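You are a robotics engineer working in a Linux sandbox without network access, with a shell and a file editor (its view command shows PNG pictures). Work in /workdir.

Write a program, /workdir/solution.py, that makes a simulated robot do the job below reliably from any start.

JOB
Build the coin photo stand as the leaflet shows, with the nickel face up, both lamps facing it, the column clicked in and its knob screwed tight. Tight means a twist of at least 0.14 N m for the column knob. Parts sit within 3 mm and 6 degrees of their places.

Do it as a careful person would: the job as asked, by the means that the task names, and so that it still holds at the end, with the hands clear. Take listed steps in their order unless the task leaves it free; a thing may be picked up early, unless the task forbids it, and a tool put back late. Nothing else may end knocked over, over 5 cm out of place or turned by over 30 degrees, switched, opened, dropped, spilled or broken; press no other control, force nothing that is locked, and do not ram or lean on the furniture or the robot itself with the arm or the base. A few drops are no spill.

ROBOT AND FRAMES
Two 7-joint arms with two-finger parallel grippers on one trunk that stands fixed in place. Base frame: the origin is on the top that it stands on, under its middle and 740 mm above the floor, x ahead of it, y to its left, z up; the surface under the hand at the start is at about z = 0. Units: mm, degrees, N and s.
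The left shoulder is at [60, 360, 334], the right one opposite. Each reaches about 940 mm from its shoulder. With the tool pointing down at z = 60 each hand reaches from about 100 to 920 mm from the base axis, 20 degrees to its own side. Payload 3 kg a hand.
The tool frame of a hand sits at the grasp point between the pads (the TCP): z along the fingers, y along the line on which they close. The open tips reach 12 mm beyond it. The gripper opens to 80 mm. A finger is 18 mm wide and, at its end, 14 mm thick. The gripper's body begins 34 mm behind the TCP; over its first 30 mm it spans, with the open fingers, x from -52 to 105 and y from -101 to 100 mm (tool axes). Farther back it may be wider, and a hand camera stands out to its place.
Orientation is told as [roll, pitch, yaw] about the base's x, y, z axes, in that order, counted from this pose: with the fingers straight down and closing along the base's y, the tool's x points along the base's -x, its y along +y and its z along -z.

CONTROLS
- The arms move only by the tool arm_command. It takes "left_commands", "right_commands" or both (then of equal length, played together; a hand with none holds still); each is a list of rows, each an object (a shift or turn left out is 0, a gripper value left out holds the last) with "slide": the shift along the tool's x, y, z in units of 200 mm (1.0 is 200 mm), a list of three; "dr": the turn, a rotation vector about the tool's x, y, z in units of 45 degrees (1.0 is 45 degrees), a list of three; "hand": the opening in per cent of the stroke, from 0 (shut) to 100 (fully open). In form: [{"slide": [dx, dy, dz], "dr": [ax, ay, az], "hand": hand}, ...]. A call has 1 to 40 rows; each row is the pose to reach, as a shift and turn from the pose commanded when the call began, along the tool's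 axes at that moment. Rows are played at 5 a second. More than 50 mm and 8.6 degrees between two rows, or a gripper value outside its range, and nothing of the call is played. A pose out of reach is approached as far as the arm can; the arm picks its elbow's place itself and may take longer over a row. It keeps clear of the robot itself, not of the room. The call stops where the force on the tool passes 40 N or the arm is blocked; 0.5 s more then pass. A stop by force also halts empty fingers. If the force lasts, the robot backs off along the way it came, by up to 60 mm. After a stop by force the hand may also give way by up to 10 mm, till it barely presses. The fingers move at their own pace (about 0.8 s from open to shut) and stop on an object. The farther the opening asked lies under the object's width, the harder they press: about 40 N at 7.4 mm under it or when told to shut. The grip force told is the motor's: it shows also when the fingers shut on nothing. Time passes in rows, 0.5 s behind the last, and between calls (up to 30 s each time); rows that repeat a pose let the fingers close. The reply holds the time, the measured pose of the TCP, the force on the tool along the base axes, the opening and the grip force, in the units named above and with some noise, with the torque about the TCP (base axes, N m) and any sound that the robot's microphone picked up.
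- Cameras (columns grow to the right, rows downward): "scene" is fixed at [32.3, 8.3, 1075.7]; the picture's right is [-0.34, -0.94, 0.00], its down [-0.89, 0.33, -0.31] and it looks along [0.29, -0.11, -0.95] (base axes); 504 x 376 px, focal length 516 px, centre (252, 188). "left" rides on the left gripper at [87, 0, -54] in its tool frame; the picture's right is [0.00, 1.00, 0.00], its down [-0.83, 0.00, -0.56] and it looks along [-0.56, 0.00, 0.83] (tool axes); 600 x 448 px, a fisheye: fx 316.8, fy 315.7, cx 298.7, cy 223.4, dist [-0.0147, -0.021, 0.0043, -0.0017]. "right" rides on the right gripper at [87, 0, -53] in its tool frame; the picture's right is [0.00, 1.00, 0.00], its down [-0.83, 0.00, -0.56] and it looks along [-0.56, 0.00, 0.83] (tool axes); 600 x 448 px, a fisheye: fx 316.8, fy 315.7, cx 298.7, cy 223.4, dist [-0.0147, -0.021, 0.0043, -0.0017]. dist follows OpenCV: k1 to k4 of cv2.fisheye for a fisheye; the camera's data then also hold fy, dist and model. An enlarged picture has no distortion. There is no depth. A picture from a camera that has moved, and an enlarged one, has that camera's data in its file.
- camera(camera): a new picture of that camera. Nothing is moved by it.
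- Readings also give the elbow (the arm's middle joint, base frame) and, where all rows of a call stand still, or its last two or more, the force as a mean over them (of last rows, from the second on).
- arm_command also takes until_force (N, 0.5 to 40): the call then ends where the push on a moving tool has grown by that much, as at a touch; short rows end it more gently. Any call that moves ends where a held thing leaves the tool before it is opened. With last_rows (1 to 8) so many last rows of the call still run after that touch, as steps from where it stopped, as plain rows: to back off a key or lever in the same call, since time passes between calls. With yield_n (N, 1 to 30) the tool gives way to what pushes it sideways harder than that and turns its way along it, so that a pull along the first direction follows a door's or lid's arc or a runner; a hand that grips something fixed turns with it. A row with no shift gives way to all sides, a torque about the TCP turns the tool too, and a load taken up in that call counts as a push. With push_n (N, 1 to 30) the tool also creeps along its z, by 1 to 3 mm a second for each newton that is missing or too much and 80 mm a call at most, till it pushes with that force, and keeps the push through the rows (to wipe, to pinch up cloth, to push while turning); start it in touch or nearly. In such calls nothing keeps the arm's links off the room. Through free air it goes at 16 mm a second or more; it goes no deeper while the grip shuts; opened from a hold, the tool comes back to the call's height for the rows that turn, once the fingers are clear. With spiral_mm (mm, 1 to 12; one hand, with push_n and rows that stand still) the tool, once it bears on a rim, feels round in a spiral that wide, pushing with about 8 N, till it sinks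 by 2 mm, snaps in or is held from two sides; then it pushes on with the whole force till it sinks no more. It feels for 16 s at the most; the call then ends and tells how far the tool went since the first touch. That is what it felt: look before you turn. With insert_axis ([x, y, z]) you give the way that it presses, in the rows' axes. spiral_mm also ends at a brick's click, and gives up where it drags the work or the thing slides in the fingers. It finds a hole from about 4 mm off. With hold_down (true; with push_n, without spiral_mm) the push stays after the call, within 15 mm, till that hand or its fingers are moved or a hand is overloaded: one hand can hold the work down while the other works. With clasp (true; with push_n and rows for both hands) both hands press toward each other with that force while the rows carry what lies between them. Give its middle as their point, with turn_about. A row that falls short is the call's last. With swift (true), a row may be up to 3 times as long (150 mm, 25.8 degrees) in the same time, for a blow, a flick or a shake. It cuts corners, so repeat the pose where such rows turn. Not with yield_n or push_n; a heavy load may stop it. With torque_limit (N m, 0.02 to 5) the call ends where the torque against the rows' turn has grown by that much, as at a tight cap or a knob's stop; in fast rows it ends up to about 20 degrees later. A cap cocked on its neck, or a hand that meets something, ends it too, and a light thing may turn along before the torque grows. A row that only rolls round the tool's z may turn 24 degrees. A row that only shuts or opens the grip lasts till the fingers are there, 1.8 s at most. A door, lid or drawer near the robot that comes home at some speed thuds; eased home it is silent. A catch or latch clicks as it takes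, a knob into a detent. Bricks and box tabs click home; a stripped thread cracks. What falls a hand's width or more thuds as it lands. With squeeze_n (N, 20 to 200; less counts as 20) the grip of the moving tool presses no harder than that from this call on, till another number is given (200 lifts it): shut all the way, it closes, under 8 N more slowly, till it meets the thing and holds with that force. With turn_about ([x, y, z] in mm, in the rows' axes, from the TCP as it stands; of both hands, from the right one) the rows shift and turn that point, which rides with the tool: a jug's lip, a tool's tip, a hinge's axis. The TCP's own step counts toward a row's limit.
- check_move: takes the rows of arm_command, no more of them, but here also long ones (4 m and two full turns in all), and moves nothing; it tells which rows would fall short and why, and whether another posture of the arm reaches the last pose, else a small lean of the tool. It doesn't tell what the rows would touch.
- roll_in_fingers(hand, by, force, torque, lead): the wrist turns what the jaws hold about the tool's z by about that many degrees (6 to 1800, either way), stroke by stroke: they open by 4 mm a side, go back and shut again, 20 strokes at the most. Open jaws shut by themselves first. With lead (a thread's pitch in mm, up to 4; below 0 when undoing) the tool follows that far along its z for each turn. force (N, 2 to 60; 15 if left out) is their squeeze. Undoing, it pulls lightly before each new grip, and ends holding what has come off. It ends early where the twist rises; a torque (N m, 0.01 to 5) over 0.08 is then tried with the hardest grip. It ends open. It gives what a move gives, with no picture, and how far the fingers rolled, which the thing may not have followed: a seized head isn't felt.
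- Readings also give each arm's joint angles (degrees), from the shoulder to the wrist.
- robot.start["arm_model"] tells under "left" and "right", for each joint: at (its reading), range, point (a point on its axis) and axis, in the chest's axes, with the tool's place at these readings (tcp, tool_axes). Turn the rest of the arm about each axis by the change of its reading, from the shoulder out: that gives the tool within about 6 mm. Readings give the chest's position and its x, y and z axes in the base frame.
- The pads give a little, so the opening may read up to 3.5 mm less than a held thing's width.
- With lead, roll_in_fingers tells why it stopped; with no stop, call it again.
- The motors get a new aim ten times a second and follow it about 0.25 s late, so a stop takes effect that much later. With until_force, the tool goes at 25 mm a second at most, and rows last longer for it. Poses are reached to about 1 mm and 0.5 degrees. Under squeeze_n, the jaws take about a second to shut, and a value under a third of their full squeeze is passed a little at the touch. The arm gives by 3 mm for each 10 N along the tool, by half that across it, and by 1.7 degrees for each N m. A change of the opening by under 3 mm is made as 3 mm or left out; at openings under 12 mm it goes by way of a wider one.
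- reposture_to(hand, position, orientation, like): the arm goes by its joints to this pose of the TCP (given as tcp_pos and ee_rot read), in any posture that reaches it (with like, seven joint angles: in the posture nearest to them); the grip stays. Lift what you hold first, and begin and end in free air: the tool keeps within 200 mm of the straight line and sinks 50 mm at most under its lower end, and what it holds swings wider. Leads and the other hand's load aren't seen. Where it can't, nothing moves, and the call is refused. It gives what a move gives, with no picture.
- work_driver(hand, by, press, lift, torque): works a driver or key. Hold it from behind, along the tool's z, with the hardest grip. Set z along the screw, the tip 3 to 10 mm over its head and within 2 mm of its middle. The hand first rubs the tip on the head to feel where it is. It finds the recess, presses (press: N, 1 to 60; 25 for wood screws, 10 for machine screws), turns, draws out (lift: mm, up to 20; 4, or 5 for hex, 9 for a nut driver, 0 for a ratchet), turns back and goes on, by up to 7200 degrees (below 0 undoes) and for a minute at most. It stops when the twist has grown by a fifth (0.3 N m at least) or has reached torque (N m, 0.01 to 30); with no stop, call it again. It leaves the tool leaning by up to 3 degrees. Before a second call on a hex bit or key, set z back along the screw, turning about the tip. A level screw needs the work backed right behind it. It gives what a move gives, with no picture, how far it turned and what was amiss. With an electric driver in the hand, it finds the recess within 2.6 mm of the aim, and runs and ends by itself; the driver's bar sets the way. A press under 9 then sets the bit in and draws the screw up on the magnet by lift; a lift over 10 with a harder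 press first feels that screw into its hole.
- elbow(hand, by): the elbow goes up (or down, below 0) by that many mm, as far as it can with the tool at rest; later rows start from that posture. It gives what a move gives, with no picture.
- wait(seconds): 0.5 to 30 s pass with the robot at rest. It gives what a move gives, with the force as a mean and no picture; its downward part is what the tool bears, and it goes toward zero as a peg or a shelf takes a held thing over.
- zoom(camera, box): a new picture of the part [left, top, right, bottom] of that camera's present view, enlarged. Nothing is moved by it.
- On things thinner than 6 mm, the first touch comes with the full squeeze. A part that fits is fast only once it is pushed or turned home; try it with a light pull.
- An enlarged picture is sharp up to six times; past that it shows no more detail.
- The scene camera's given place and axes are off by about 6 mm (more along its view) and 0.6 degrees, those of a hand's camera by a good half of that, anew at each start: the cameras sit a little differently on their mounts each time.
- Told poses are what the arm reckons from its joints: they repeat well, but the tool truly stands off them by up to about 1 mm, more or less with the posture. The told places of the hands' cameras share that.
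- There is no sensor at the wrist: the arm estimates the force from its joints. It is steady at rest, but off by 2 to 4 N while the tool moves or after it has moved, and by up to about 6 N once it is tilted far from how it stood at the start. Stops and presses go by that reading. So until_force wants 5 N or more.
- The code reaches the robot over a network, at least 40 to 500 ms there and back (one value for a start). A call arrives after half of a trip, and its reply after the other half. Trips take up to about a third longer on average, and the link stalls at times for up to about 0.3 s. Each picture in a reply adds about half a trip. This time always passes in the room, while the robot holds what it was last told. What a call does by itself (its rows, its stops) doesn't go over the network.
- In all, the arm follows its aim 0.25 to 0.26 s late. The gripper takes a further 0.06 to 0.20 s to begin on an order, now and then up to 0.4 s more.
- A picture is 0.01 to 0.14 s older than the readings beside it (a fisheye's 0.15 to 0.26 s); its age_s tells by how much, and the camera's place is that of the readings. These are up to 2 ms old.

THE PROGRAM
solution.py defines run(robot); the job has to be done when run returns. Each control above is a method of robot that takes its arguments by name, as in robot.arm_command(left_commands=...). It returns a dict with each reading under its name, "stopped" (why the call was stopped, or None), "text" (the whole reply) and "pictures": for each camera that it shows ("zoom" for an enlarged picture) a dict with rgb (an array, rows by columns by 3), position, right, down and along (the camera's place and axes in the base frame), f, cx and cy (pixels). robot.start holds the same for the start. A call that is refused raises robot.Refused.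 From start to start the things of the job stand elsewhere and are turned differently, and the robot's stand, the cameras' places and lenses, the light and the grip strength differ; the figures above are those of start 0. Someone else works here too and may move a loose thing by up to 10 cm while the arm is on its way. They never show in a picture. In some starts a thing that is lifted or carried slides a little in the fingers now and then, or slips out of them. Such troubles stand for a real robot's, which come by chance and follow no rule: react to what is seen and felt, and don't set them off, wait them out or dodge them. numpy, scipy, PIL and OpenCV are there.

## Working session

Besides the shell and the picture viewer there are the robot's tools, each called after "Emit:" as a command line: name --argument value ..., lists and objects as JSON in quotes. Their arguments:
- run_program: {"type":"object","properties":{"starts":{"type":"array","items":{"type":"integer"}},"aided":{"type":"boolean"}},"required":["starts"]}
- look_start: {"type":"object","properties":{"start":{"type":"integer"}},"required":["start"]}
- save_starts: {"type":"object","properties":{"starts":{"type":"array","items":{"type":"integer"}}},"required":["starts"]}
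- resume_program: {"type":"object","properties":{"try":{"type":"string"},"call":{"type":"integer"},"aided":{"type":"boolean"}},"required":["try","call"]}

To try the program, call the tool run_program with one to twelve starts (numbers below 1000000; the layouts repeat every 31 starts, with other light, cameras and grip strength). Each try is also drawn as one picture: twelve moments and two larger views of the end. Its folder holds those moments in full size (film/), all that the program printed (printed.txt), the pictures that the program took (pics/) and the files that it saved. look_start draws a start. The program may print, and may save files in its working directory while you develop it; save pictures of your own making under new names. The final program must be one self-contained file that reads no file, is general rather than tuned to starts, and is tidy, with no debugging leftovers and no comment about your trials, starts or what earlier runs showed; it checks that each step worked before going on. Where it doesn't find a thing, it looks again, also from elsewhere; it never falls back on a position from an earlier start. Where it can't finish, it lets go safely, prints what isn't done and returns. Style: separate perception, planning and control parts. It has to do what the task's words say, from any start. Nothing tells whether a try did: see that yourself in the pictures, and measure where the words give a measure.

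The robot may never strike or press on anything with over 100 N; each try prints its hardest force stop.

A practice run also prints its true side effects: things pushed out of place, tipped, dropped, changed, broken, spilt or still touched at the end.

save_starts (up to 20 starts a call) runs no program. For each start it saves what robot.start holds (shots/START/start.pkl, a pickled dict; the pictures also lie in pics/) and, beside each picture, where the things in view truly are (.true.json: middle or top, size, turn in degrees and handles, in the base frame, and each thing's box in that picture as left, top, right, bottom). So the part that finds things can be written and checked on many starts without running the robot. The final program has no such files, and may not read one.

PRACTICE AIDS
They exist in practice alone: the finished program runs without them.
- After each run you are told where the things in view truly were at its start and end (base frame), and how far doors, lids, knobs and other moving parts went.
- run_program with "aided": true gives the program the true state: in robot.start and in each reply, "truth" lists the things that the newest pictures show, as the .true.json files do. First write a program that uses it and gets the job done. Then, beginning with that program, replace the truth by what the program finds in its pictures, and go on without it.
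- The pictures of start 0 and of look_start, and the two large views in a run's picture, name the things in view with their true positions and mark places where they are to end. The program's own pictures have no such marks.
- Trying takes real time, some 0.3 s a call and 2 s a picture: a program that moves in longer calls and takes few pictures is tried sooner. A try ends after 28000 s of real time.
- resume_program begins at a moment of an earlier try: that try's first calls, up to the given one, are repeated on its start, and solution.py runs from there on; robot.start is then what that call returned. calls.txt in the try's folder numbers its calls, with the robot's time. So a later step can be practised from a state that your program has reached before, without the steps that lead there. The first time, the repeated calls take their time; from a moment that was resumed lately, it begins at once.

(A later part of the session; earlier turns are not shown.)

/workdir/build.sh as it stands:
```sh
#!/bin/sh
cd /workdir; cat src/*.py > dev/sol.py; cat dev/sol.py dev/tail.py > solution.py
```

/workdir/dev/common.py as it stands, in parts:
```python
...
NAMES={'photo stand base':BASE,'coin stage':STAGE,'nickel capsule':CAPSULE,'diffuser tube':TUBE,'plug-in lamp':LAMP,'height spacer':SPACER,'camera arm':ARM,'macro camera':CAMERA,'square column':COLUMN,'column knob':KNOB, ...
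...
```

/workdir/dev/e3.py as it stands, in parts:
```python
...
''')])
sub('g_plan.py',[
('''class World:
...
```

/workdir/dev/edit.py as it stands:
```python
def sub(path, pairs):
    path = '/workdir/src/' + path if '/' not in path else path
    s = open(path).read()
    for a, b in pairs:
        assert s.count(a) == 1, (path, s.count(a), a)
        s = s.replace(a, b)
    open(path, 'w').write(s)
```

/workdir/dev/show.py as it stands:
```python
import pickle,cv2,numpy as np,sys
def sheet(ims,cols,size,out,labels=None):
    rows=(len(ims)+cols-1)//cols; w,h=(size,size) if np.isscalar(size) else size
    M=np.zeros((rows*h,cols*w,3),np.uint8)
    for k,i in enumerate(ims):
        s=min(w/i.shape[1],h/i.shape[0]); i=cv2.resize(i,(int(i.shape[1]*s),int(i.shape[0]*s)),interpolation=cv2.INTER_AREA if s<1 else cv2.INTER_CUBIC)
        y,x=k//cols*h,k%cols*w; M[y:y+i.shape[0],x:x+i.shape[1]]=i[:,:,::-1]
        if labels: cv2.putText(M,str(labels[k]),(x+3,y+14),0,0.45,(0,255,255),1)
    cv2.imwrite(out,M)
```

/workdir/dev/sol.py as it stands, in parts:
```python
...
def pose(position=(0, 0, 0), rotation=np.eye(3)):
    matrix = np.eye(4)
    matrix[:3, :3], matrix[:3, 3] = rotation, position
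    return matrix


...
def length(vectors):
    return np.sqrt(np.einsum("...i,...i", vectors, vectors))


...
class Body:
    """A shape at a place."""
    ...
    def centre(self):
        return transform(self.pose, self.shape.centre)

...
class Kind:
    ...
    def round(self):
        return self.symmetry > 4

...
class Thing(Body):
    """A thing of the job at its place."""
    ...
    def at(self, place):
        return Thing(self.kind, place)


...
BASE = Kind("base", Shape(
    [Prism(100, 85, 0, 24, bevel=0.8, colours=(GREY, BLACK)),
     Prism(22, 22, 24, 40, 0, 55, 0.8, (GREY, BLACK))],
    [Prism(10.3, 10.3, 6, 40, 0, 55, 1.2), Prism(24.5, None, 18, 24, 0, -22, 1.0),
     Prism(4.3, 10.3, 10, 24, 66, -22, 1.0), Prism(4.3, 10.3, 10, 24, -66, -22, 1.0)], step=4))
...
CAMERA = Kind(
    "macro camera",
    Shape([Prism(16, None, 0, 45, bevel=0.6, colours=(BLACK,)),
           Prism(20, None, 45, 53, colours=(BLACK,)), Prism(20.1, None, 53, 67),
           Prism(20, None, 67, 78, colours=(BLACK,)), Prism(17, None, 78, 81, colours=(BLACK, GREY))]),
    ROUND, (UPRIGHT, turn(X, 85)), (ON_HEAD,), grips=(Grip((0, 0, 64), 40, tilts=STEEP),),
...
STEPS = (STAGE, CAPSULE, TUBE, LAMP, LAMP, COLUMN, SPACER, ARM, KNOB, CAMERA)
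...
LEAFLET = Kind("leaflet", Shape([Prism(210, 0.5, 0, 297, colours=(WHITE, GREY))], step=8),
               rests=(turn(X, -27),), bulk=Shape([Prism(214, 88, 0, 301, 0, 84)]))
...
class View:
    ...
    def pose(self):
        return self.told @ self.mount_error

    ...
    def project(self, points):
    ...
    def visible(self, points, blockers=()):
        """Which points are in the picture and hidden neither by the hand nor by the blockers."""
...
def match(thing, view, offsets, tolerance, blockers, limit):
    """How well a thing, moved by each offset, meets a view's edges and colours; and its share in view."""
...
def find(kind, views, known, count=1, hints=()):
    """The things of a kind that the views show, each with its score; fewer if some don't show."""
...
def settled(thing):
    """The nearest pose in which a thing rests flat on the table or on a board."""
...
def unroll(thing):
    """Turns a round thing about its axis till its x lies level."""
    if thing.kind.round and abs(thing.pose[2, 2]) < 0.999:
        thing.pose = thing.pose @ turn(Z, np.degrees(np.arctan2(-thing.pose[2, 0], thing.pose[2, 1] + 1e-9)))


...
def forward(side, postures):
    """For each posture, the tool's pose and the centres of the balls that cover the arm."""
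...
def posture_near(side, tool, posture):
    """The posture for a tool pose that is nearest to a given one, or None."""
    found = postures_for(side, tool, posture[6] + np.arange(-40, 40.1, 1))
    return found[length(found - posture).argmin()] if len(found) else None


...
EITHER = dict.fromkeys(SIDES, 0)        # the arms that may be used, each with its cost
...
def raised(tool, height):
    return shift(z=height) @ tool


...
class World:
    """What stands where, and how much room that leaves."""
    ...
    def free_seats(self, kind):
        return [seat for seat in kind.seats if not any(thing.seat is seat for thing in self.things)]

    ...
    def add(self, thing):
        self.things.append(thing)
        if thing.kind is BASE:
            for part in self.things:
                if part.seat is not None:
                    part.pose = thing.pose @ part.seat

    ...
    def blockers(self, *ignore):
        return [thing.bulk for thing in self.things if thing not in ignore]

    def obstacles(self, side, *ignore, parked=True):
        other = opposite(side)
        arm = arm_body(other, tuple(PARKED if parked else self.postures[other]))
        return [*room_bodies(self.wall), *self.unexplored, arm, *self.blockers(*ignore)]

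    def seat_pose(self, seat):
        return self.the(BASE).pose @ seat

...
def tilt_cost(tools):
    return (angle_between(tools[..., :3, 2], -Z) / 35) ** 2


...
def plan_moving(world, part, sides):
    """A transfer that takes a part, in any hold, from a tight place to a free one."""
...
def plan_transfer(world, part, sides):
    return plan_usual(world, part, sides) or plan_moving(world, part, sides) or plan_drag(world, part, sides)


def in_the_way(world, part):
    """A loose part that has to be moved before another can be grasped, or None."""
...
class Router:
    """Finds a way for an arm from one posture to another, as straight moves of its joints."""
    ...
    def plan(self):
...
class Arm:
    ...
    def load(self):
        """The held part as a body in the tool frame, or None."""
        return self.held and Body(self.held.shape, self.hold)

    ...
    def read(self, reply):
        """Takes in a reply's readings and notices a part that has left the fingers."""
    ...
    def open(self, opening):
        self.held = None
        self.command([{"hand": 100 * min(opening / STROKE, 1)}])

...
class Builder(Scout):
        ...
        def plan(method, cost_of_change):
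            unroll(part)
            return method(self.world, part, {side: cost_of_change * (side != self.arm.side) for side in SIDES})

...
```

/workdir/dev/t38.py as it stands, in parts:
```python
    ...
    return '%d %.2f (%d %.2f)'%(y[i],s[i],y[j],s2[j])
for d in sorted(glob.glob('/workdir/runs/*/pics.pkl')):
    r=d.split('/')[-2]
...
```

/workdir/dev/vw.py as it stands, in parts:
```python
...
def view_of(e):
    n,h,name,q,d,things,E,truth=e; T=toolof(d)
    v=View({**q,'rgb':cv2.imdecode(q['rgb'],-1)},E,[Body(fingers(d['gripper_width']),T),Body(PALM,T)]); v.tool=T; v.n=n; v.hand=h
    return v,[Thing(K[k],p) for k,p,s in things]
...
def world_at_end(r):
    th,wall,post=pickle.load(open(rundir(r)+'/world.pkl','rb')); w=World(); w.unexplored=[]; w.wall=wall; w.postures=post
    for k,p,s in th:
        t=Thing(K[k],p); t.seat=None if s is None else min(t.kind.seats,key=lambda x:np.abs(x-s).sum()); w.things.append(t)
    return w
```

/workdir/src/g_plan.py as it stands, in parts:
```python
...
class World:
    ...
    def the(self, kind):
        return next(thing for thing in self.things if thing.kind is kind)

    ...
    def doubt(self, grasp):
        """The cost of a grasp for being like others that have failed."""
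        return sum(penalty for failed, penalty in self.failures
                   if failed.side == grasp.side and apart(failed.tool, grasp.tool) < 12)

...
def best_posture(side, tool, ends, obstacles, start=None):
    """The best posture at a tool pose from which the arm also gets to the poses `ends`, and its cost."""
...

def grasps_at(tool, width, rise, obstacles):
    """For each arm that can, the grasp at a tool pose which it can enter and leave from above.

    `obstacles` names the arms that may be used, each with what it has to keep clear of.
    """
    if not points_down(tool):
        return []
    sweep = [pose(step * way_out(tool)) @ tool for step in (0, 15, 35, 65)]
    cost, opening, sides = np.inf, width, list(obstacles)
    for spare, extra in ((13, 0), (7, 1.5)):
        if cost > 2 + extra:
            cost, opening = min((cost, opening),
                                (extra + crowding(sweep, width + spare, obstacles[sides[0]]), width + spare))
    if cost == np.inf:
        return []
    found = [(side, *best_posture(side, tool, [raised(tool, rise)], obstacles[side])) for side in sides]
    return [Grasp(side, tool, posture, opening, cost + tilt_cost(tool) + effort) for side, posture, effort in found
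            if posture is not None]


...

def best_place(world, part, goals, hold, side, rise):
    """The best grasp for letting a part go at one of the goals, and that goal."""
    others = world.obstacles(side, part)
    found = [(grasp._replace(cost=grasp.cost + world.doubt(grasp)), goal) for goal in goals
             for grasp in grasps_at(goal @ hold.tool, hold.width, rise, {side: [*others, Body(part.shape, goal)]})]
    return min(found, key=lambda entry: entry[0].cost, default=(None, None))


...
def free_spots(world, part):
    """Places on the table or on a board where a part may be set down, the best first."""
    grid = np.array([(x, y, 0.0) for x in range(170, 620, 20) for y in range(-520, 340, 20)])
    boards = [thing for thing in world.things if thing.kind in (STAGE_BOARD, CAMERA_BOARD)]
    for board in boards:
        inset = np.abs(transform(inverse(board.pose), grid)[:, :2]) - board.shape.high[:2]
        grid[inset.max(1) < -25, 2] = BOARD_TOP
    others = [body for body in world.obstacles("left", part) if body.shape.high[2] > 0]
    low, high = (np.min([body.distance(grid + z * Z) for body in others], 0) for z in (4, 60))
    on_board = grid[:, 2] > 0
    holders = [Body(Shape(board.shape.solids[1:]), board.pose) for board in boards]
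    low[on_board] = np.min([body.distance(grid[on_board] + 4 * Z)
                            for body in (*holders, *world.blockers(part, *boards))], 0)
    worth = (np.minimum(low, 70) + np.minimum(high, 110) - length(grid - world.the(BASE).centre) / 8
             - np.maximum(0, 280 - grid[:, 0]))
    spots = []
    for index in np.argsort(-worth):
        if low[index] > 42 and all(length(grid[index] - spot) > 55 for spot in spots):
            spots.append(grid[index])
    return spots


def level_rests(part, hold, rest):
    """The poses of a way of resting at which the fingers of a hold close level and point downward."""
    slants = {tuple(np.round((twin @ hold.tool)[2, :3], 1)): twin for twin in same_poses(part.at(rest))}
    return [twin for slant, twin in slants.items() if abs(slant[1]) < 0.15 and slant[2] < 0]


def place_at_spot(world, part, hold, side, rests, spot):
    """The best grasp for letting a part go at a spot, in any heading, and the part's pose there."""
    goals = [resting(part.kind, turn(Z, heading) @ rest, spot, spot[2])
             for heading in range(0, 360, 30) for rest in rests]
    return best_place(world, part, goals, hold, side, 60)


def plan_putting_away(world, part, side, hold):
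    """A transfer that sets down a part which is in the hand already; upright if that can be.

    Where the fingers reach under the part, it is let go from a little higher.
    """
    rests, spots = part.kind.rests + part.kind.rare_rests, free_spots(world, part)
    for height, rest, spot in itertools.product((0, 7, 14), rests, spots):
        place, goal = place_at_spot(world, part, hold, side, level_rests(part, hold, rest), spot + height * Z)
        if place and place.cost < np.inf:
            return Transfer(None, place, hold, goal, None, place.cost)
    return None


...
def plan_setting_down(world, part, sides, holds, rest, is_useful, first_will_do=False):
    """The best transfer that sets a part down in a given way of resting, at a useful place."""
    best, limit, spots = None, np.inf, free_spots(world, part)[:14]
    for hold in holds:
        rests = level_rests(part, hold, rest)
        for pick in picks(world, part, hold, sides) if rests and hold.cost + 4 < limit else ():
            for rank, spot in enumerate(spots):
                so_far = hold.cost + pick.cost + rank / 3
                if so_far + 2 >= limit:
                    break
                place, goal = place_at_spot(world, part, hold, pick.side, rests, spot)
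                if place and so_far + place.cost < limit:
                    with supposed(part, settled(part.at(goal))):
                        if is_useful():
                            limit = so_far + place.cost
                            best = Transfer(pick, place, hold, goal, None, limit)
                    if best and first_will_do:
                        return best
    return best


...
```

```bash
cd /workdir && awk '/== macro camera/{m=1} m' runs/049_start87/log.txt | grep -v "^[0-9]* camera" | cut -c1-200 | grep -n -B9 "left the tool" | head -60;  sed -n 684,697p runs/050_start25/log.txt | cut -c1-260
```

```text
   # plan [640.83 301.3   18.98] [ 0.92 -0.39  0.09] left 51.78 18.68 50.0 [ 322.16 -355.63   16.  ]
687 t1185 arm_ l commands=1 [640.7 313.  132.6] [ -0. -12. -90.] w 53.0 g 0.1 F [-1.1 -0.6  2. ] M [0.02 0.17 0.18]   
688 t1187 repo l  [496.  281.9  89.5] [-32.   3. -38.] q [7,19,-4,132,32,55,-60] w 53.0 g 0.0 F [ 0.5  1.2 -0.3] M [-0.13  0.1   0.01] dq2  
689 t1189 repo l  [600.9 482.5 205.1] [-36.  -1.  66.] q [-17,7,5,136,74,20,-13] w 53.0 g 0.0 F [0.5 0.1 0.4] M [0.08 0.18 0.06] dq2  
690 t1191 repo l  [628.8 393.8 128.9] [-27.  37. 105.] q [-10,19,5,130,100,26,16] w 53.0 g 0.0 F [-0.8  3.6  1.6] M [-0.14  0.34  0.05] dq0  
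691 t1192 repo l  [647.5 308.5  55.9] [ 23.  48. 173.] q [-2,32,3,123,126,32,44] w 53.0 g 0.0 F [1.3 2.1 2. ] M [ 0.01  0.47 -0.09] dq1  
693 camera
   # inspect 0.82 [0.23 0.74 0.29]
695 t1195 arm_ l commands=1 [646.4 308.7  50.7] [ 23.  48. 173.] w 53.0 g 0.0 F [0.8 2.3 2.5] M [ 0.17  0.52 -0.23]   
696 t1197 arm_ l commands=5 il_force=10 [643.8 302.4  26.6] [ 23.  48. 173.] w 53.0 g 0.0 F [1.2 2.9 2.9] M [-0.14  0.63 -0.19]   
697 t1198 arm_ l commands=4 queeze_n=40.0 [643.8 302.4  26.7] [ 23.  48. 173.] w 38.9 g 26.2 F [1.2 2.9 3. ] M [-0.15  0.63 -0.21]   
698 t1200 arm_ l commands=7 [643.8 302.8  57.6] [ 23.  48. 173.] w 3.8 g 0.1 F [ 1.   0.6 -0.7] M [ 0.18  0.39 -0.1 ]  STOP stopped in row 7 (left hand): the held thing left the tool; the commanded pose is now the measured one
   # SETBACK the macro camera is not where it was
   # == macro camera 7
```

```bash
cd /workdir && for r in 050_start25 049_start87 040_start18 050_start56 045_start3106 050_start54; do echo $r; grep "queeze_n" runs/$r/log.txt | sed -E 's/.*queeze_n=([0-9.]+).* w ([0-9.]+) g ([0-9.]+).*/\1:\2:\3/' | tr '\n' ' '; echo; done
```

```text
050_start25
40.0:46.6:26.3 25:28.8:25.9 25:28.3:25.9 20:55.2:18.2 20:55.9:17.7 60:36.0:25.8 60:16.1:26.3 70:19.9:26.7 40.0:31.2:26.6 40.0:43.7:25.5 40.0:33.4:26.0 40.0:38.6:25.8 40.0:39.4:26.2 40.0:38.9:26.2 40.0:38.9:25.7 40.0:39.1:25.7 40.0:39.1:25.3 
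049_start87
40.0:46.8:27.8 25:28.9:24.3 25:28.8:24.8 20:55.1:16.7 60:36.0:27.6 60:36.0:28.1 70:20.0:27.8 40.0:31.2:27.8 40.0:43.8:28.1 40.0:34.8:28.0 40.0:33.3:27.6 40.0:39.0:28.7 40.0:39.2:28.1 40.0:39.3:28.2 40.0:39.8:28.0 
040_start18
40.0:46.5:24.9 25:29.4:25.0 25:28.3:24.4 20:55.9:20.2 60:35.4:24.4 60:36.4:25.0 60:36.1:25.1 60:35.9:25.0 70:20.0:25.2 40.0:31.2:25.1 40.0:31.5:25.1 40.0:43.7:25.7 40.0:32.5:25.2 40.0:39.0:25.0 40.0:39.8:24.8 40.0:39.3:25.0 40.0:39.8:24.8 40.0:39.0:24.8 40.0:39.0:24.7 40.0:39.8:25.0 40.0:39.8:24.7 
050_start56
40.0:46.9:28.7 25:29.0:22.6 25:28.4:22.9 25:29.0:23.5 25:28.7:22.7 25:28.4:22.3 25:28.4:22.5 20:55.8:17.2 60:36.3:29.1 60:36.0:28.5 70:20.1:28.8 40.0:31.4:29.1 40.0:43.9:28.8 40.0:34.6:29.3 40.0:38.6:28.4 40.0:38.9:28.7 40.0:39.3:29.1 
045_start3106
40.0:46.9:44.2 25:28.6:26.3 20:54.7:17.4 60:16.0:44.0 60:16.0:43.9 60:36.0:44.0 60:16.0:44.1 60:36.0:44.3 70:20.1:44.1 40.0:32.0:44.0 40.0:31.3:44.2 40.0:43.9:44.1 40.0:34.3:44.1 40.0:32.3:44.5 40.0:39.8:44.1 
050_start54
40.0:46.7:34.4 25:28.5:22.9 25:28.5:19.7 20:55.5:20.7 60:35.3:34.3 60:36.1:34.1 60:36.1:33.8 70:20.1:33.9 40.0:31.2:34.3 40.0:45.6:33.8 40.0:33.1:33.9 40.0:32.3:34.0 40.0:39.5:33.7 
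```

View /workdir/runs/050_start25/film.png

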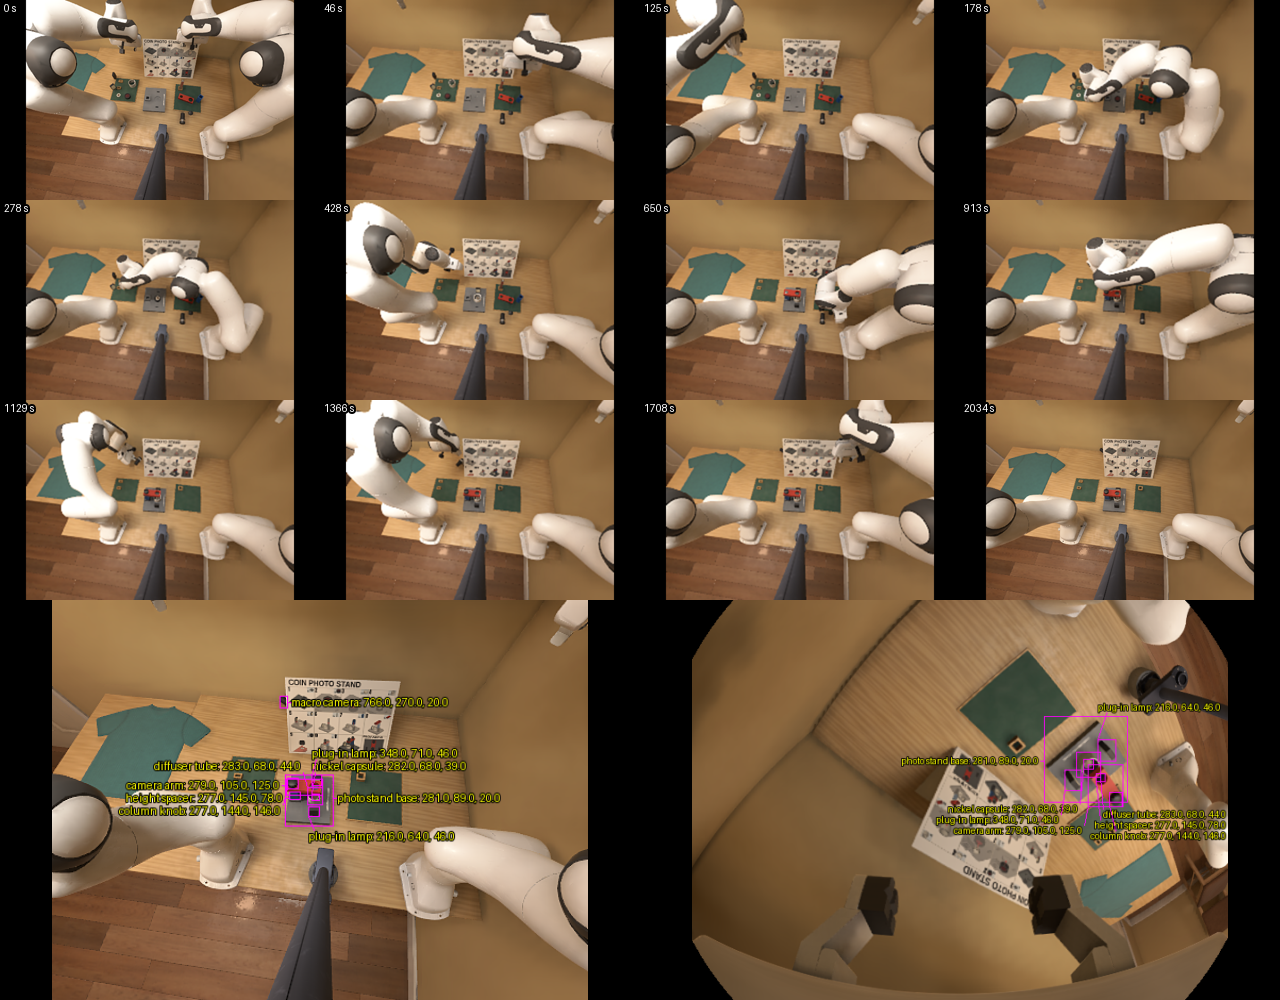

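```bash
cd /workdir/dev && cat common.py | head -30; cat > t50.py <<'E'
from vw import *
import sol
P=load('050_start25'); w=world_at_end('050_start25')
print([(t.kind.name,t.centre.round().tolist()) for t in w.things if t.kind in (LEAFLET,BASE)], w.wall)
V=[view_of(e)[0] for e in P if e[0]>906 and e[2]=='camera'][:19]
p=np.array([766,270,20.])
for v in V: print(v.n,v.hand,v.pose[:3,3].round(),v.project(p).round(),v.visible(p[None],w.blockers()))
sol.WORK_AREA=(np.arange(100.0, 790.0, 4), np.arange(-680.0, 640.0, 4))
t=time.time()
for s,th in find(CAMERA,V,w.things):
    print(s,th.centre,th.pose[:3,2],time.time()-t); w.add(th); unroll(th)
    t=time.time(); pl=plan_transfer(w,th,EITHER); print(type(pl), pl and pl[-1], time.time()-t)
E
OMP_NUM_THREADS=1 python3 t50.py
```

```text
import sys,pickle,json,glob,time,os
sys.path.insert(0,'/workdir/dev')
from sol import *
import sol
from show import sheet
np.set_printoptions(suppress=True,precision=2,linewidth=200)
NAMES={'photo stand base':BASE,'coin stage':STAGE,'nickel capsule':CAPSULE,'diffuser tube':TUBE,'plug-in lamp':LAMP,'height spacer':SPACER,'camera arm':ARM,'macro camera':CAMERA,'square column':COLUMN,'column knob':KNOB,'photo stand leaflet':LEAFLET,'stage parts board':STAGE_BOARD,'camera parts board':CAMERA_BOARD}
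def truth_of(s):
    out={}
    for f in glob.glob(f'/workdir/shots/{s}/pics/*.true.json'):
        t=json.load(open(f)); t=t if isinstance(t,list) else t['things']
        for e in t:
            if e['name'] in NAMES: out[(e['name'],tuple(e['centre']))]=e
    return list(out.values())
def draw(view,bodies,blockers=(),col=(0,255,255),im=None,k=1):
    im=cv2.resize(view.rgb,None,fx=k,fy=k,interpolation=cv2.INTER_CUBIC) if im is None else im
    for b in bodies:
        P,_=view.edge_points(b,[o for o in blockers if o is not b])
        for u,v in view.project(transform(b.pose,P)): cv2.circle(im,(int(((u+.5)*k-.5)*16),int(((v+.5)*k-.5)*16)),12,col,-1,cv2.LINE_AA,4)
    return im
def survey(s):
    D=pickle.load(open(f'/workdir/runs/008_start{s}/data.pkl','rb')); E={h:np.eye(4) for h in('left','right')}; V=[]
    for h,n,p,T,q in D:
        if n=='wide': v=View(p,E[h],[Body(fingers(80),T),Body(PALM,T)]); v.hand=h; V.append(v)
    return V,E
STARTS=(0,1,2,3,4,5,6,8,9,10,12,13)
[('base', [282.0, 89.0, 20.0]), ('leaflet', [577.0, 8.0, 133.0])] -529.0
912 left [648. 381. 255.] [ 454. -129.] [False]
915 left [468. 556. 255.] [510. 243.] [ True]
919 left [417. 345. 305.] [120. 322.] [ True]
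922 left [330. 428. 400.] [208. 407.] [False]
926 left [441. 298. 413.] [278. 432.] [False]
929 left [282. 168. 397.] [352. 412.] [False]
932 left [401.  27. 408.] [438. 410.] [False]
939 right [ 330. -359.  399.] [563. 361.] [False]
944 right [ 442. -305.  411.] [571. 373.] [False]
948 right [ 284. -174.  396.] [504. 383.] [False]
951 right [401. -34. 407.] [470. 403.] [False]
955 right [ 271. -410.  380.] [371. 422.] [False]
958 right [ 489. -416.  393.] [340. 457.] [False]
961 right [ 521. -213.  387.] [ 56. 287.] [False]
964 right [ 266. -128.  387.] [189. 401.] [False]
971 left [265. 451. 380.] [391. 356.] [False]
974 left [482. 440. 394.] [401. 320.] [ True]
977 left [515. 218. 388.] [451. -21.] [False]
980 left [259. 125. 388.] [581. 204.] [False]
0.5287439721441145 [766.28 268.95  19.07] [-0.55 -0.84  0.01] 7.357013940811157
<class 'NoneType'> None 9.306621074676514
```

```bash
cd /workdir/dev && cat > carry.py <<'E'
import re,glob,sys,numpy as np
for pat in sys.argv[1:]:
    R=[]
    for f in sorted(glob.glob(f'/workdir/runs/{pat}*/log.txt')):
        held=None
        for l in open(f):
            if '# plan' in l: seat='seat' in l
            m=re.match(r'\d+ t(\d+) (\w+) .*?\[([^\]]*)\] \[',l)
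            if not m: continue
            p=np.array(m[3].split(),float)
            if 'queeze_n' in l: held=[p]; t0=int(m[1]); t1=t0; continue
            if held is not None:
                if m[2]=='repo' or len(held)<3: held.append(p); t1=int(m[1])
                elif len(held)>3:
                    H=np.array(held); R.append((seat,H[:,2].max(),np.linalg.norm(np.diff(H,axis=0),axis=1).sum(),t1-t0)); held=None
    R=np.array(R)
    for s in (1,0):
        Q=R[R[:,0]==s]; print(pat,'seat' if s else 'spot',len(Q),'maxz',np.percentile(Q[:,1],[25,50,75,90]).round(),'len',np.percentile(Q[:,2],[25,50,75,90]).round(),'t',np.percentile(Q[:,3],[25,50,75,90]).round())
E
python3 carry.py '04[4-9]' 050
```

```text
04[4-9] seat 268 maxz [132. 213. 264. 302.] len [314. 425. 532. 698.] t [ 7.  8.  9. 11.]
04[4-9] spot 69 maxz [152. 253. 394. 395.] len [ 365.  686. 1222. 1402.] t [ 9. 11. 13. 17.]
050 seat 61 maxz [131. 227. 286. 306.] len [369. 465. 560. 822.] t [ 7.  8.  9. 11.]
050 spot 25 maxz [185. 293. 394. 394.] len [ 372.  653. 1294. 1487.] t [ 9. 11. 13. 18.]
```

```bash
cd /workdir && cp -r src dev/src_bak_050 && cd dev && nproc && cat > mkworlds.py <<'E'
from vw import *
import re
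out={}
for d in sorted(glob.glob('/workdir/runs/*/pics.pkl')):
    r=d.split('/')[-2]; s=int(r.split('start')[1])%31
    log=open(os.path.dirname(d)+'/log.txt').read()
    if '# == ' not in log: continue
    n=int(re.findall(r'^(\d+) ',log[:log.index('# == ')],re.M)[-1])
    P=pickle.load(open(d,'rb')); e=next((e for e in P if e[0]>n+2),None)
    if e is None or len(e[5])<14: continue
    wall=pickle.load(open(os.path.dirname(d)+'/world.pkl','rb'))[1]
    out[s]=([(k,p) for k,p,_ in e[5]],wall)
pickle.dump(out,open('worlds.pkl','wb')); print(sorted(out))
E
OMP_NUM_THREADS=1 python3 mkworlds.py
cat > pl2.py <<'E'
from common import *
K={k.name:k for k in NAMES.values()}
W=pickle.load(open('worlds.pkl','rb'))
def world_of(s):
    w=World(); w.unexplored=[]; w.things=[Thing(K[n],p) for n,p in W[s][0]]; w.wall=W[s][1]
    for t in w.things:
        if t.kind.seats: unroll(t)
    return w
def dry(s):
    w=world_of(s); R=[]
    for k in STEPS:
        part=next(t for t in w.things if t.kind is k and t.seat is None)
        for it in range(5):
            t0=time.time(); tr=plan_transfer(w,part,EITHER); t1=time.time()-t0
            if tr is None:
                o=in_the_way(w,part); tr=o and plan_moving(w,o,EITHER)
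                if tr: o.pose=settled(o.at(tr.goal)); continue
            if tr is None or isinstance(tr,Handover):
                R.append((s,k.name,-1,0,0,0,t1)); part.seat=w.free_seats(k)[0]; part.pose=w.seat_pose(part.seat); break
            if isinstance(tr,Drag): part.pose=pose(tr.way)@part.pose; R.append((s,k.name,-2,0,0,0,t1)); continue
            h=tr.pick.side
            a=posture_near(h,raised(tr.pick.tool,60),tr.pick.posture); b=posture_near(h,raised(tr.place.tool,(k.entry if tr.seat is not None else 0)+28),tr.place.posture)
            r=Router(h,a,b,tr.hold.width,Body(k.shape,inverse(tr.hold.tool)),w.obstacles(h,part)).plan()
            if r is None: R.append((s,k.name,-3,0,0,0,t1))
            else:
                Q=np.concatenate([np.linspace(x,y,20) for x,y in zip(r,r[1:])]); H=forward(h,Q)[0][:,:3,3]
                R.append((s,k.name,int(tr.seat is not None),H[:,2].max(),length(np.diff(H,axis=0)).sum(),tr.hold.cost+tilt_cost(tr.pick.tool)+tilt_cost(tr.place.tool),t1,tr.cost,part.centre.round().tolist(),tr.goal[:3,3].round().tolist(),h))
            part.pose=tr.goal if tr.seat is not None else settled(part.at(tr.goal)); part.seat=tr.seat
            if tr.seat is not None: break
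    return R
def stats(R):
    print([r[:3] for r in R if r[2]<0])
    for s in (1,0):
        Q=np.array([r[3:7] for r in R if r[2]==s]); print('seat' if s else 'spot',len(Q),*[f'{n} {np.percentile(Q[:,i],[25,50,75,90]).round(1)} m{Q[:,i].mean():.1f}' for i,n in enumerate(('maxz','len','hold','time'))])
if __name__=='__main__':
    from multiprocessing import Pool
    with Pool(int(os.environ.get('NP',2))) as p: R=sum(p.map(dry,sorted(W),1),[])
    pickle.dump(R,open(sys.argv[1]+'.pkl','wb')); stats(R)
E
time OMP_NUM_THREADS=1 NP=3 timeout 550 python3 pl2.py base
```

```text
2Traceback (most recent call last):
  File "/workdir/dev/mkworlds.py", line 8, in <module>
    n=int(re.findall(r'^(\d+) ',log[:log.index('# == ')],re.M)[-1])
          ~~~~~~~~~~~~~~~~~~~~~~~~~~~~~~~~~~~~~~~~~~~~~~~~~~~~^^^^
IndexError: list index out of range
Traceback (most recent call last):
  File "/workdir/dev/pl2.py", line 3, in <module>
    W=pickle.load(open('worlds.pkl','rb'))
                  ~~~~^^^^^^^^^^^^^^^^^^^
FileNotFoundError: [Errno 2] No such file or directory: 'worlds.pkl'

real	0m0.371s
user	0m0.326s
sys	0m0.044s
```

```bash
cd /workdir/dev && sed -i "s/if '# == ' not in log: continue/if '# == ' not in log or log.index('# == ')<2000: continue/" mkworlds.py && OMP_NUM_THREADS=1 python3 mkworlds.py && time OMP_NUM_THREADS=1 NP=2 timeout 550 python3 pl2.py base
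```

```text
[0, 1, 2, 3, 4, 5, 6, 7, 8, 9, 10, 11, 12, 13, 14, 15, 16, 17, 18, 19, 20, 23, 25]
[]
seat 230 maxz [131.8 217.  285.  302. ] m209.8 len [262.7 365.1 491.3 641.3] m406.4 hold [0.  0.  0.  2.9] m0.4 time [0.1 0.3 0.5 0.7] m0.4
spot 62 maxz [109.  287.6 394.4 394.4] m261.1 len [ 304.   853.1 1229.  1371.8] m769.9 hold [ 2.9  8.5 11.1 21.9] m9.2 time [ 2.8  4.2  7.8 10.2] m7.5
real	5m0.141s
user	9m40.932s
sys	0m1.562s
```

```bash
cd /workdir/dev && python3 - <<'E'
import pickle
for r in pickle.load(open('base.pkl','rb')):
    if r[2]==0: print(r[0],r[1][-7:],'z%.0f L%.0f h%.0f c%.0f'%(r[3],r[4],r[5],r[7]),[int(x) for x in r[8][:2]],[int(x) for x in r[9][:2]],r[10][0],end=' | ')
E
cat edit.py; cat ../src/f_kin.py | sed -n 1,94p
```

```text
0 lamp z88 L201 h7 c14 [493, 265] [339, 138] l | 0 lamp z394 L904 h19 c21 [370, 120] [570, -280] r | 0 knob z338 L706 h12 c16 [259, -389] [550, -280] l | 1 lamp z95 L93 h11 c13 [501, 401] [550, 320] l | 1 spacer z396 L1251 h11 c13 [522, -289] [550, 320] l | 1 knob z394 L1253 h3 c10 [259, -321] [550, 320] l | 2 lamp z302 L677 h10 c20 [233, 470] [550, 320] l | 3 lamp z146 L331 h20 c21 [506, 174] [370, 300] l | 3 knob z394 L1157 h3 c12 [232, -497] [450, -80] r | 3  camera z102 L24 h11 c12 [513, -430] [550, -420] r | 4 lamp z95 L267 h11 c13 [339, 257] [570, 120] l | 4 era arm z292 L1408 h9 c18 [205, -335] [550, 120] l | 5 capsule z475 L1730 h3 c13 [261, 437] [530, -220] l | 5 knob z261 L817 h3 c11 [156, -246] [370, 220] l | 5  camera z92 L72 h8 c9 [523, -326] [570, -260] r | 6 lamp z93 L93 h3 c6 [517, 133] [531, 210] r | 6 lamp z256 L402 h5 c6 [550, 180] [532, 149] l | 6 lamp z92 L24 h10 c11 [550, 180] [550, 180] l | 6 spacer z222 L294 h22 c24 [455, -278] [470, -240] r | 6 knob z323 L1587 h10 c18 [211, -478] [550, 180] r | 7 capsule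 z394 L1292 h3 c7 [253, 356] [570, -340] r | 7 lamp z130 L336 h11 c16 [229, 408] [550, 320] l | 9 capsule z394 L1297 h3 c14 [217, 383] [568, -340] r | 9 lamp z95 L310 h11 c14 [319, 452] [550, 320] l | 9 spacer z394 L958 h23 c24 [499, -232] [550, 320] l | 10 lamp z211 L462 h22 c26 [505, 139] [450, -100] r | 10 spacer z222 L640 h22 c24 [502, -442] [450, -100] r | 10 knob z394 L1161 h3 c12 [224, -525] [450, -100] r | 11 lamp z99 L223 h10 c12 [392, 358] [550, 240] l | 11 knob z394 L1364 h3 c14 [234, -418] [550, 240] l | 12 spacer z443 L1614 h22 c31 [280, -455] [550, 220] r | 12 knob z394 L1306 h3 c12 [254, -352] [550, 220] l | 13 capsule z394 L1269 h3 c9 [306, 313] [570, -180] r | 14 capsule z394 L1173 h6 c16 [233, 428] [550, -320] r | 14 spacer z213 L335 h10 c14 [509, -205] [550, -280] l | 14  camera z394 L889 h23 c27 [339, -409] [550, -220] r | 15 capsule z394 L1013 h3 c14 [264, 397] [530, 320] l | 15 lamp z284 L1021 h22 c26 [169, 182] [450, -420] r | 15 spacer z76 L346 h5 c14 [320, -372] [570, -262] r | 15 spacer z93 L29 h9 c11 [570, -300] [570, -300] r | 15 knob z394 L1017 h7 c10 [214, -249] [570, -300] l | 16 capsule z131 L450 h3 c22 [253, 303] [550, 160] l | 16 knob z394 L1410 h7 c10 [239, -413] [550, 160] l | 17 capsule z395 L1584 h3 c12 [275, 432] [430, -360] l | 17 lamp z313 L1049 h10 c14 [368, 226] [430, -360] r | 18 capsule z394 L1253 h3 c11 [221, 307] [550, -340] r | 18 lamp z298 L1138 h21 c24 [294, 286] [550, -340] r | 18  camera z95 L339 h23 c25 [348, -454] [610, -340] r | 19 capsule z452 L1373 h3 c7 [215, 246] [570, -360] r | 19 lamp z78 L178 h7 c21 [393, 353] [550, 264] l | 19 lamp z95 L50 h11 c14 [550, 300] [550, 300] l | 19 lamp z299 L1024 h9 c16 [316, 378] [550, 300] l | 19 knob z253 L1162 h3 c8 [265, -395] [550, 300] l | 20 capsule z141 L302 h5 c24 [223,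 266] [310, 120] r | 20 spacer z223 L754 h1 c4 [467, -277] [544, 143] r | 20 spacer z93 L44 h9 c11 [550, 180] [550, 180] l | 23 capsule z185 L419 h6 c21 [222, 286] [310, 140] r | 23 lamp z95 L242 h11 c14 [425, 348] [550, 180] l | 23 knob z394 L1103 h3 c10 [246, -414] [550, 180] l | 25 capsule z294 L1248 h3 c8 [281, 384] [550, -320] r | 25  camera z291 L982 h5 c15 [152, -137] [255, -360] r | 25  camera z217 L285 h10 c18 [290, -380] [290, -380] r | def sub(path, pairs):
    path = '/workdir/src/' + path if '/' not in path else path
    s = open(path).read()
    for a, b in pairs:
        assert s.count(a) == 1, (path, s.count(a), a)
        s = s.replace(a, b)
    open(path, 'w').write(s)


# ======================================================================================
# Planning: the arms' kinematics
# ======================================================================================

SIDES = {"left": 1, "right": -1}
JOINT_AXES = (2, 1, 2, 1, 2, 1, 2)
LINKS = np.array([(0, 0, 0), (0, 0, 0), (0, 0, 316), (82.5, 0, 0), (-82.5, 0, 384), (0, 0, 0), (-88, 0, 0)])
TOOL_LENGTH = 207.0
JOINT_LOW = np.array([-164, -99, -164, 6, -164, -33, -209.0])
JOINT_HIGH = np.array([164, 99, 164, 174, 164, 179, 119.0])
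PARKED = np.array([0, -35, 0, 105, 0, 110, -45.0])
READY = np.array([0, -25, 0, 135, 0, 70, -45.0])
TUCKED = np.array([0, -50, 0, 145, 0, 85, -45.0])
CAMERA_MOUNT = shift(87, 0, -54) @ turn(Y, -34.2) @ turn(Z, 90)
# Balls that cover an arm: the joint that carries each, its centre there and its radius.
ARM_BALLS = ((2, (0, 0, -70), 62), (2, (0, 0, 0), 62), (3, (0, 55, 0), 68), (3, (0, -55, 0), 68),
             (3, (-82, 0, 70), 62), (3, (-82, 0, 160), 62), (3, (-82, 0, 240), 75),
             (4, (0, 50, -80), 58), (4, (0, -50, -80), 58), (4, (0, 65, 0), 64), (4, (0, -65, 0), 64),
             (5, (-45, 0, 0), 70), (6, (0, 0, -5), 62))
BALL_RADII = np.array([radius for _, _, radius in ARM_BALLS], float)


def opposite(side):
    return next(other for other in SIDES if other != side)


def shoulder(side):
    return np.array([60, 360 * SIDES[side], 334.0])


def spins(axis, angles):
    """Rotations about a coordinate axis by angles in radians."""
    first, second = (axis + 1) % 3, (axis + 2) % 3
    matrices = np.zeros((len(angles), 3, 3))
    matrices[:, axis, axis] = 1
    matrices[:, first, first] = matrices[:, second, second] = np.cos(angles)
    matrices[:, second, first], matrices[:, first, second] = np.sin(angles), -np.sin(angles)
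    return matrices


def forward(side, postures):
    """For each posture, the tool's pose and the centres of the balls that cover the arm."""
    angles = np.radians(np.atleast_2d(postures))
    angles[:, ::2] *= -SIDES[side]
    place, axes, frames = shoulder(side), np.eye(3), []
    for axis, link, angle in zip(JOINT_AXES, LINKS, angles.T):
        place, axes = place + axes @ link, axes @ spins(axis, angle)
        frames.append((place, axes))
    tools = np.tile(np.eye(4), (len(angles), 1, 1))
    tools[:, :3, :3], tools[:, :3, 3] = axes, place + TOOL_LENGTH * axes[:, :, 2]
    return tools, np.stack([frames[joint][0] + frames[joint][1] @ centre for joint, centre, _ in ARM_BALLS], 1)


def postures_for(side, tool, last_joint=np.arange(-204, 116, 4.0)):
    """The postures that reach a tool pose, solved in closed form for each angle of the last joint."""
    mirror = np.array([1, -SIDES[side], 1])
    axes, place = tool[:3, :3] * mirror * mirror[:, None], (tool[:3, 3] - shoulder(side)) * mirror
    q7 = np.radians(last_joint)
    hand = axes @ spins(2, -q7)
    wrist = place - TOOL_LENGTH * axes[:, 2] - hand @ LINKS[6]
    upper, lower = LINKS[2] + LINKS[3], LINKS[4]
    found = []
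    with np.errstate(invalid="ignore"):
        bend = (length(wrist) ** 2 - upper @ upper - lower @ lower) / (2 * length(upper) * length(lower))
        q4 = np.arccos(bend) + np.radians(angle_between(upper, lower))
        in_forearm, in_hand = upper @ spins(1, q4) + lower, np.einsum("nji,nj->ni", hand, wrist)
        swing = np.arccos(in_forearm[:, 2] / np.hypot(in_hand[:, 0], in_hand[:, 2]))
        for q6 in np.array([swing, -swing]) - np.arctan2(in_hand[:, 0], in_hand[:, 2]):
            in_wrist = np.einsum("nij,nj->ni", spins(1, q6), in_hand)
            q5 = np.arctan2(in_forearm[:, 1], in_forearm[:, 0]) - np.arctan2(in_wrist[:, 1], in_wrist[:, 0])
            arm = hand @ spins(1, -q6) @ spins(2, -q5) @ spins(1, -q4)
            for sign in (1, -1):
                q1 = np.arctan2(sign * arm[:, 1, 2], sign * arm[:, 0, 2])
                q3 = np.arctan2(sign * arm[:, 2, 1], -sign * arm[:, 2, 0])
                angles = np.degrees([q1, sign * np.arccos(arm[:, 2, 2]), q3, q4, q5, q6])
                found.append(np.vstack([(angles + 180) % 360 - 180, last_joint]).T)
    found = np.concatenate(found)
    return found[np.all((found > JOINT_LOW + 4) & (found < JOINT_HIGH - 4), axis=1)]


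def posture_near(side, tool, posture):
    """The posture for a tool pose that is nearest to a given one, or None."""
    found = postures_for(side, tool, posture[6] + np.arange(-40, 40.1, 1))
    return found[length(found - posture).argmin()] if len(found) else None


def strain(postures):
    """How unwelcome postures are: twisted, near the joints' stops, nearly stretched or folded."""
    room = np.minimum(postures - JOINT_LOW, JOINT_HIGH - postures)
    return ((postures[:, 2] / 70) ** 2 + (postures[:, 4] / 120) ** 2 + (postures[:, 0] / 120) ** 2
            + (np.maximum(0, 22 - room) ** 2).sum(1) / 120
            + np.maximum(0, 55 - postures[:, 3]) / 10 + np.maximum(0, postures[:, 3] - 162))
```

```bash
cd /workdir/dev && python3 - <<'E'
from edit import sub
sub('g_plan.py',[
('''def grasps_at(tool, width, rise, obstacles):
    """For each arm that can, the grasp at a tool pose which it can enter and leave from above.

    `obstacles` names the arms that may be used, each with what it has to keep clear of.
''','''def grasps_at(tool, width, rise, obstacles, start=None):
    """For each arm that can, the grasp at a tool pose which it can enter and leave from above.

    `obstacles` names the arms that may be used, each with what it has to keep clear of.
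    `start` is the posture that the arm comes from, if that is known.
'''),
('''    found = [(side, *best_posture(side, tool, [raised(tool, rise)], obstacles[side])) for side in sides]''',
 '''    found = [(side, *best_posture(side, tool, [raised(tool, rise)], obstacles[side], start)) for side in sides]'''),
('''def best_place(world, part, goals, hold, side, rise):''','''def best_place(world, part, goals, hold, side, rise, start=None):'''),
('''    found = [(grasp._replace(cost=grasp.cost + world.doubt(grasp)), goal) for goal in goals
             for grasp in grasps_at(goal @ hold.tool, hold.width, rise, {side: [*others, Body(part.shape, goal)]})]
''','''    found = [(grasp._replace(cost=grasp.cost + world.doubt(grasp)), goal) for goal in goals for grasp in
             grasps_at(goal @ hold.tool, hold.width, rise, {side: [*others, Body(part.shape, goal)]}, start)]
'''),
('''    worth = (np.minimum(low, 70) + np.minimum(high, 110) - length(grid - world.the(BASE).centre) / 8
             - np.maximum(0, 280 - grid[:, 0]))
''','''    way = length(grid - part.centre) + length(grid - world.the(BASE).centre) / 2
    worth = np.minimum(low, 70) + np.minimum(high, 110) - way / 6 - np.maximum(0, 280 - grid[:, 0])
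'''),
('''def place_at_spot(world, part, hold, side, rests, spot):''','''def place_at_spot(world, part, hold, side, start, rests, spot):'''),
('''    return best_place(world, part, goals, hold, side, 60)''','''    return best_place(world, part, goals, hold, side, 60, start)'''),
('''    rests, spots = part.kind.rests + part.kind.rare_rests, free_spots(world, part)
''','''    rests, spots, start = part.kind.rests + part.kind.rare_rests, free_spots(world, part), world.postures[side]
'''),
('''place_at_spot(world, part, hold, side, level_rests(part, hold, rest), spot + height * Z)''','''place_at_spot(world, part, hold, side, start, level_rests(part, hold, rest), spot + height * Z)'''),
('''place_at_spot(world, part, hold, pick.side, rests, spot)''','''place_at_spot(world, part, hold, pick.side, pick.posture, rests, spot)'''),
])
E
cd .. && ./build.sh && cd dev && cat > sh2.py <<'E'
import pickle,sys
for r in pickle.load(open(sys.argv[1]+'.pkl','rb')):
    if r[2]==0 and (r[3]>200 or len(sys.argv)>2): print(r[0],r[1][-7:],'z%.0f L%.0f h%.0f c%.0f'%(r[3],r[4],r[5],r[7]),[int(x) for x in r[8][:2]],[int(x) for x in r[9][:2]],r[10][0],end=' | ')
E
time OMP_NUM_THREADS=1 NP=2 timeout 570 python3 pl2.py v1; python3 sh2.py v1
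```

```text
[]
seat 230 maxz [125.  192.  246.9 302. ] m197.6 len [240.8 342.2 447.3 595.6] m380.8 hold [0.  0.  0.  2.9] m0.6 time [0.1 0.3 0.5 0.7] m0.3
spot 61 maxz [ 94.9 151.6 217.  305.6] m176.5 len [151.8 284.5 503.1 823. ] m391.6 hold [ 2.9  8.3 11.1 21.9] m9.8 time [ 3.4  4.8  7.8 10.5] m8.0
0 lamp z208 L502 h19 c24 [490, 260] [350, 140] l | 1 spacer z229 L327 h11 c15 [522, -289] [530, -400] l | 2 lamp z302 L741 h10 c22 [233, 470] [550, 320] l | 3 lamp z212 L284 h20 c23 [506, 174] [550, 240] l | 4 era arm z249 L696 h9 c21 [205, -335] [270, -400] l | 6 spacer z210 L416 h21 c25 [455, -278] [550, -480] r | 9 capsule z394 L1315 h6 c19 [217, 383] [270, 280] r | 10 lamp z394 L725 h22 c27 [505, 139] [550, 180] l | 11 knob z394 L1902 h3 c16 [234, -418] [290, -340] l | 12 spacer z442 L1102 h22 c31 [280, -455] [290, -500] r | 14 spacer z213 L335 h10 c14 [509, -205] [550, -280] l | 14  camera z225 L377 h23 c28 [339, -409] [350, -440] r | 15 capsule z394 L1178 h3 c14 [264, 397] [510, 320] l | 15 spacer z420 L1091 h5 c18 [320, -372] [369, -452] r | 18 lamp z306 L525 h21 c27 [294, 286] [390, 180] r | 19 lamp z223 L740 h8 c17 [316, 378] [290, 160] l | 20 capsule z277 L622 h5 c24 [223, 266] [290, 160] r | 20 spacer z220 L413 h21 c24 [510, -480] [450, -500] r | 25  camera z291 L982 h5 c17 [152, -137] [255, -360] r | 25  camera z217 L285 h10 c19 [290, -380] [290, -380] r | 
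real	5m1.285s
user	9m44.103s
sys	0m1.326s
```

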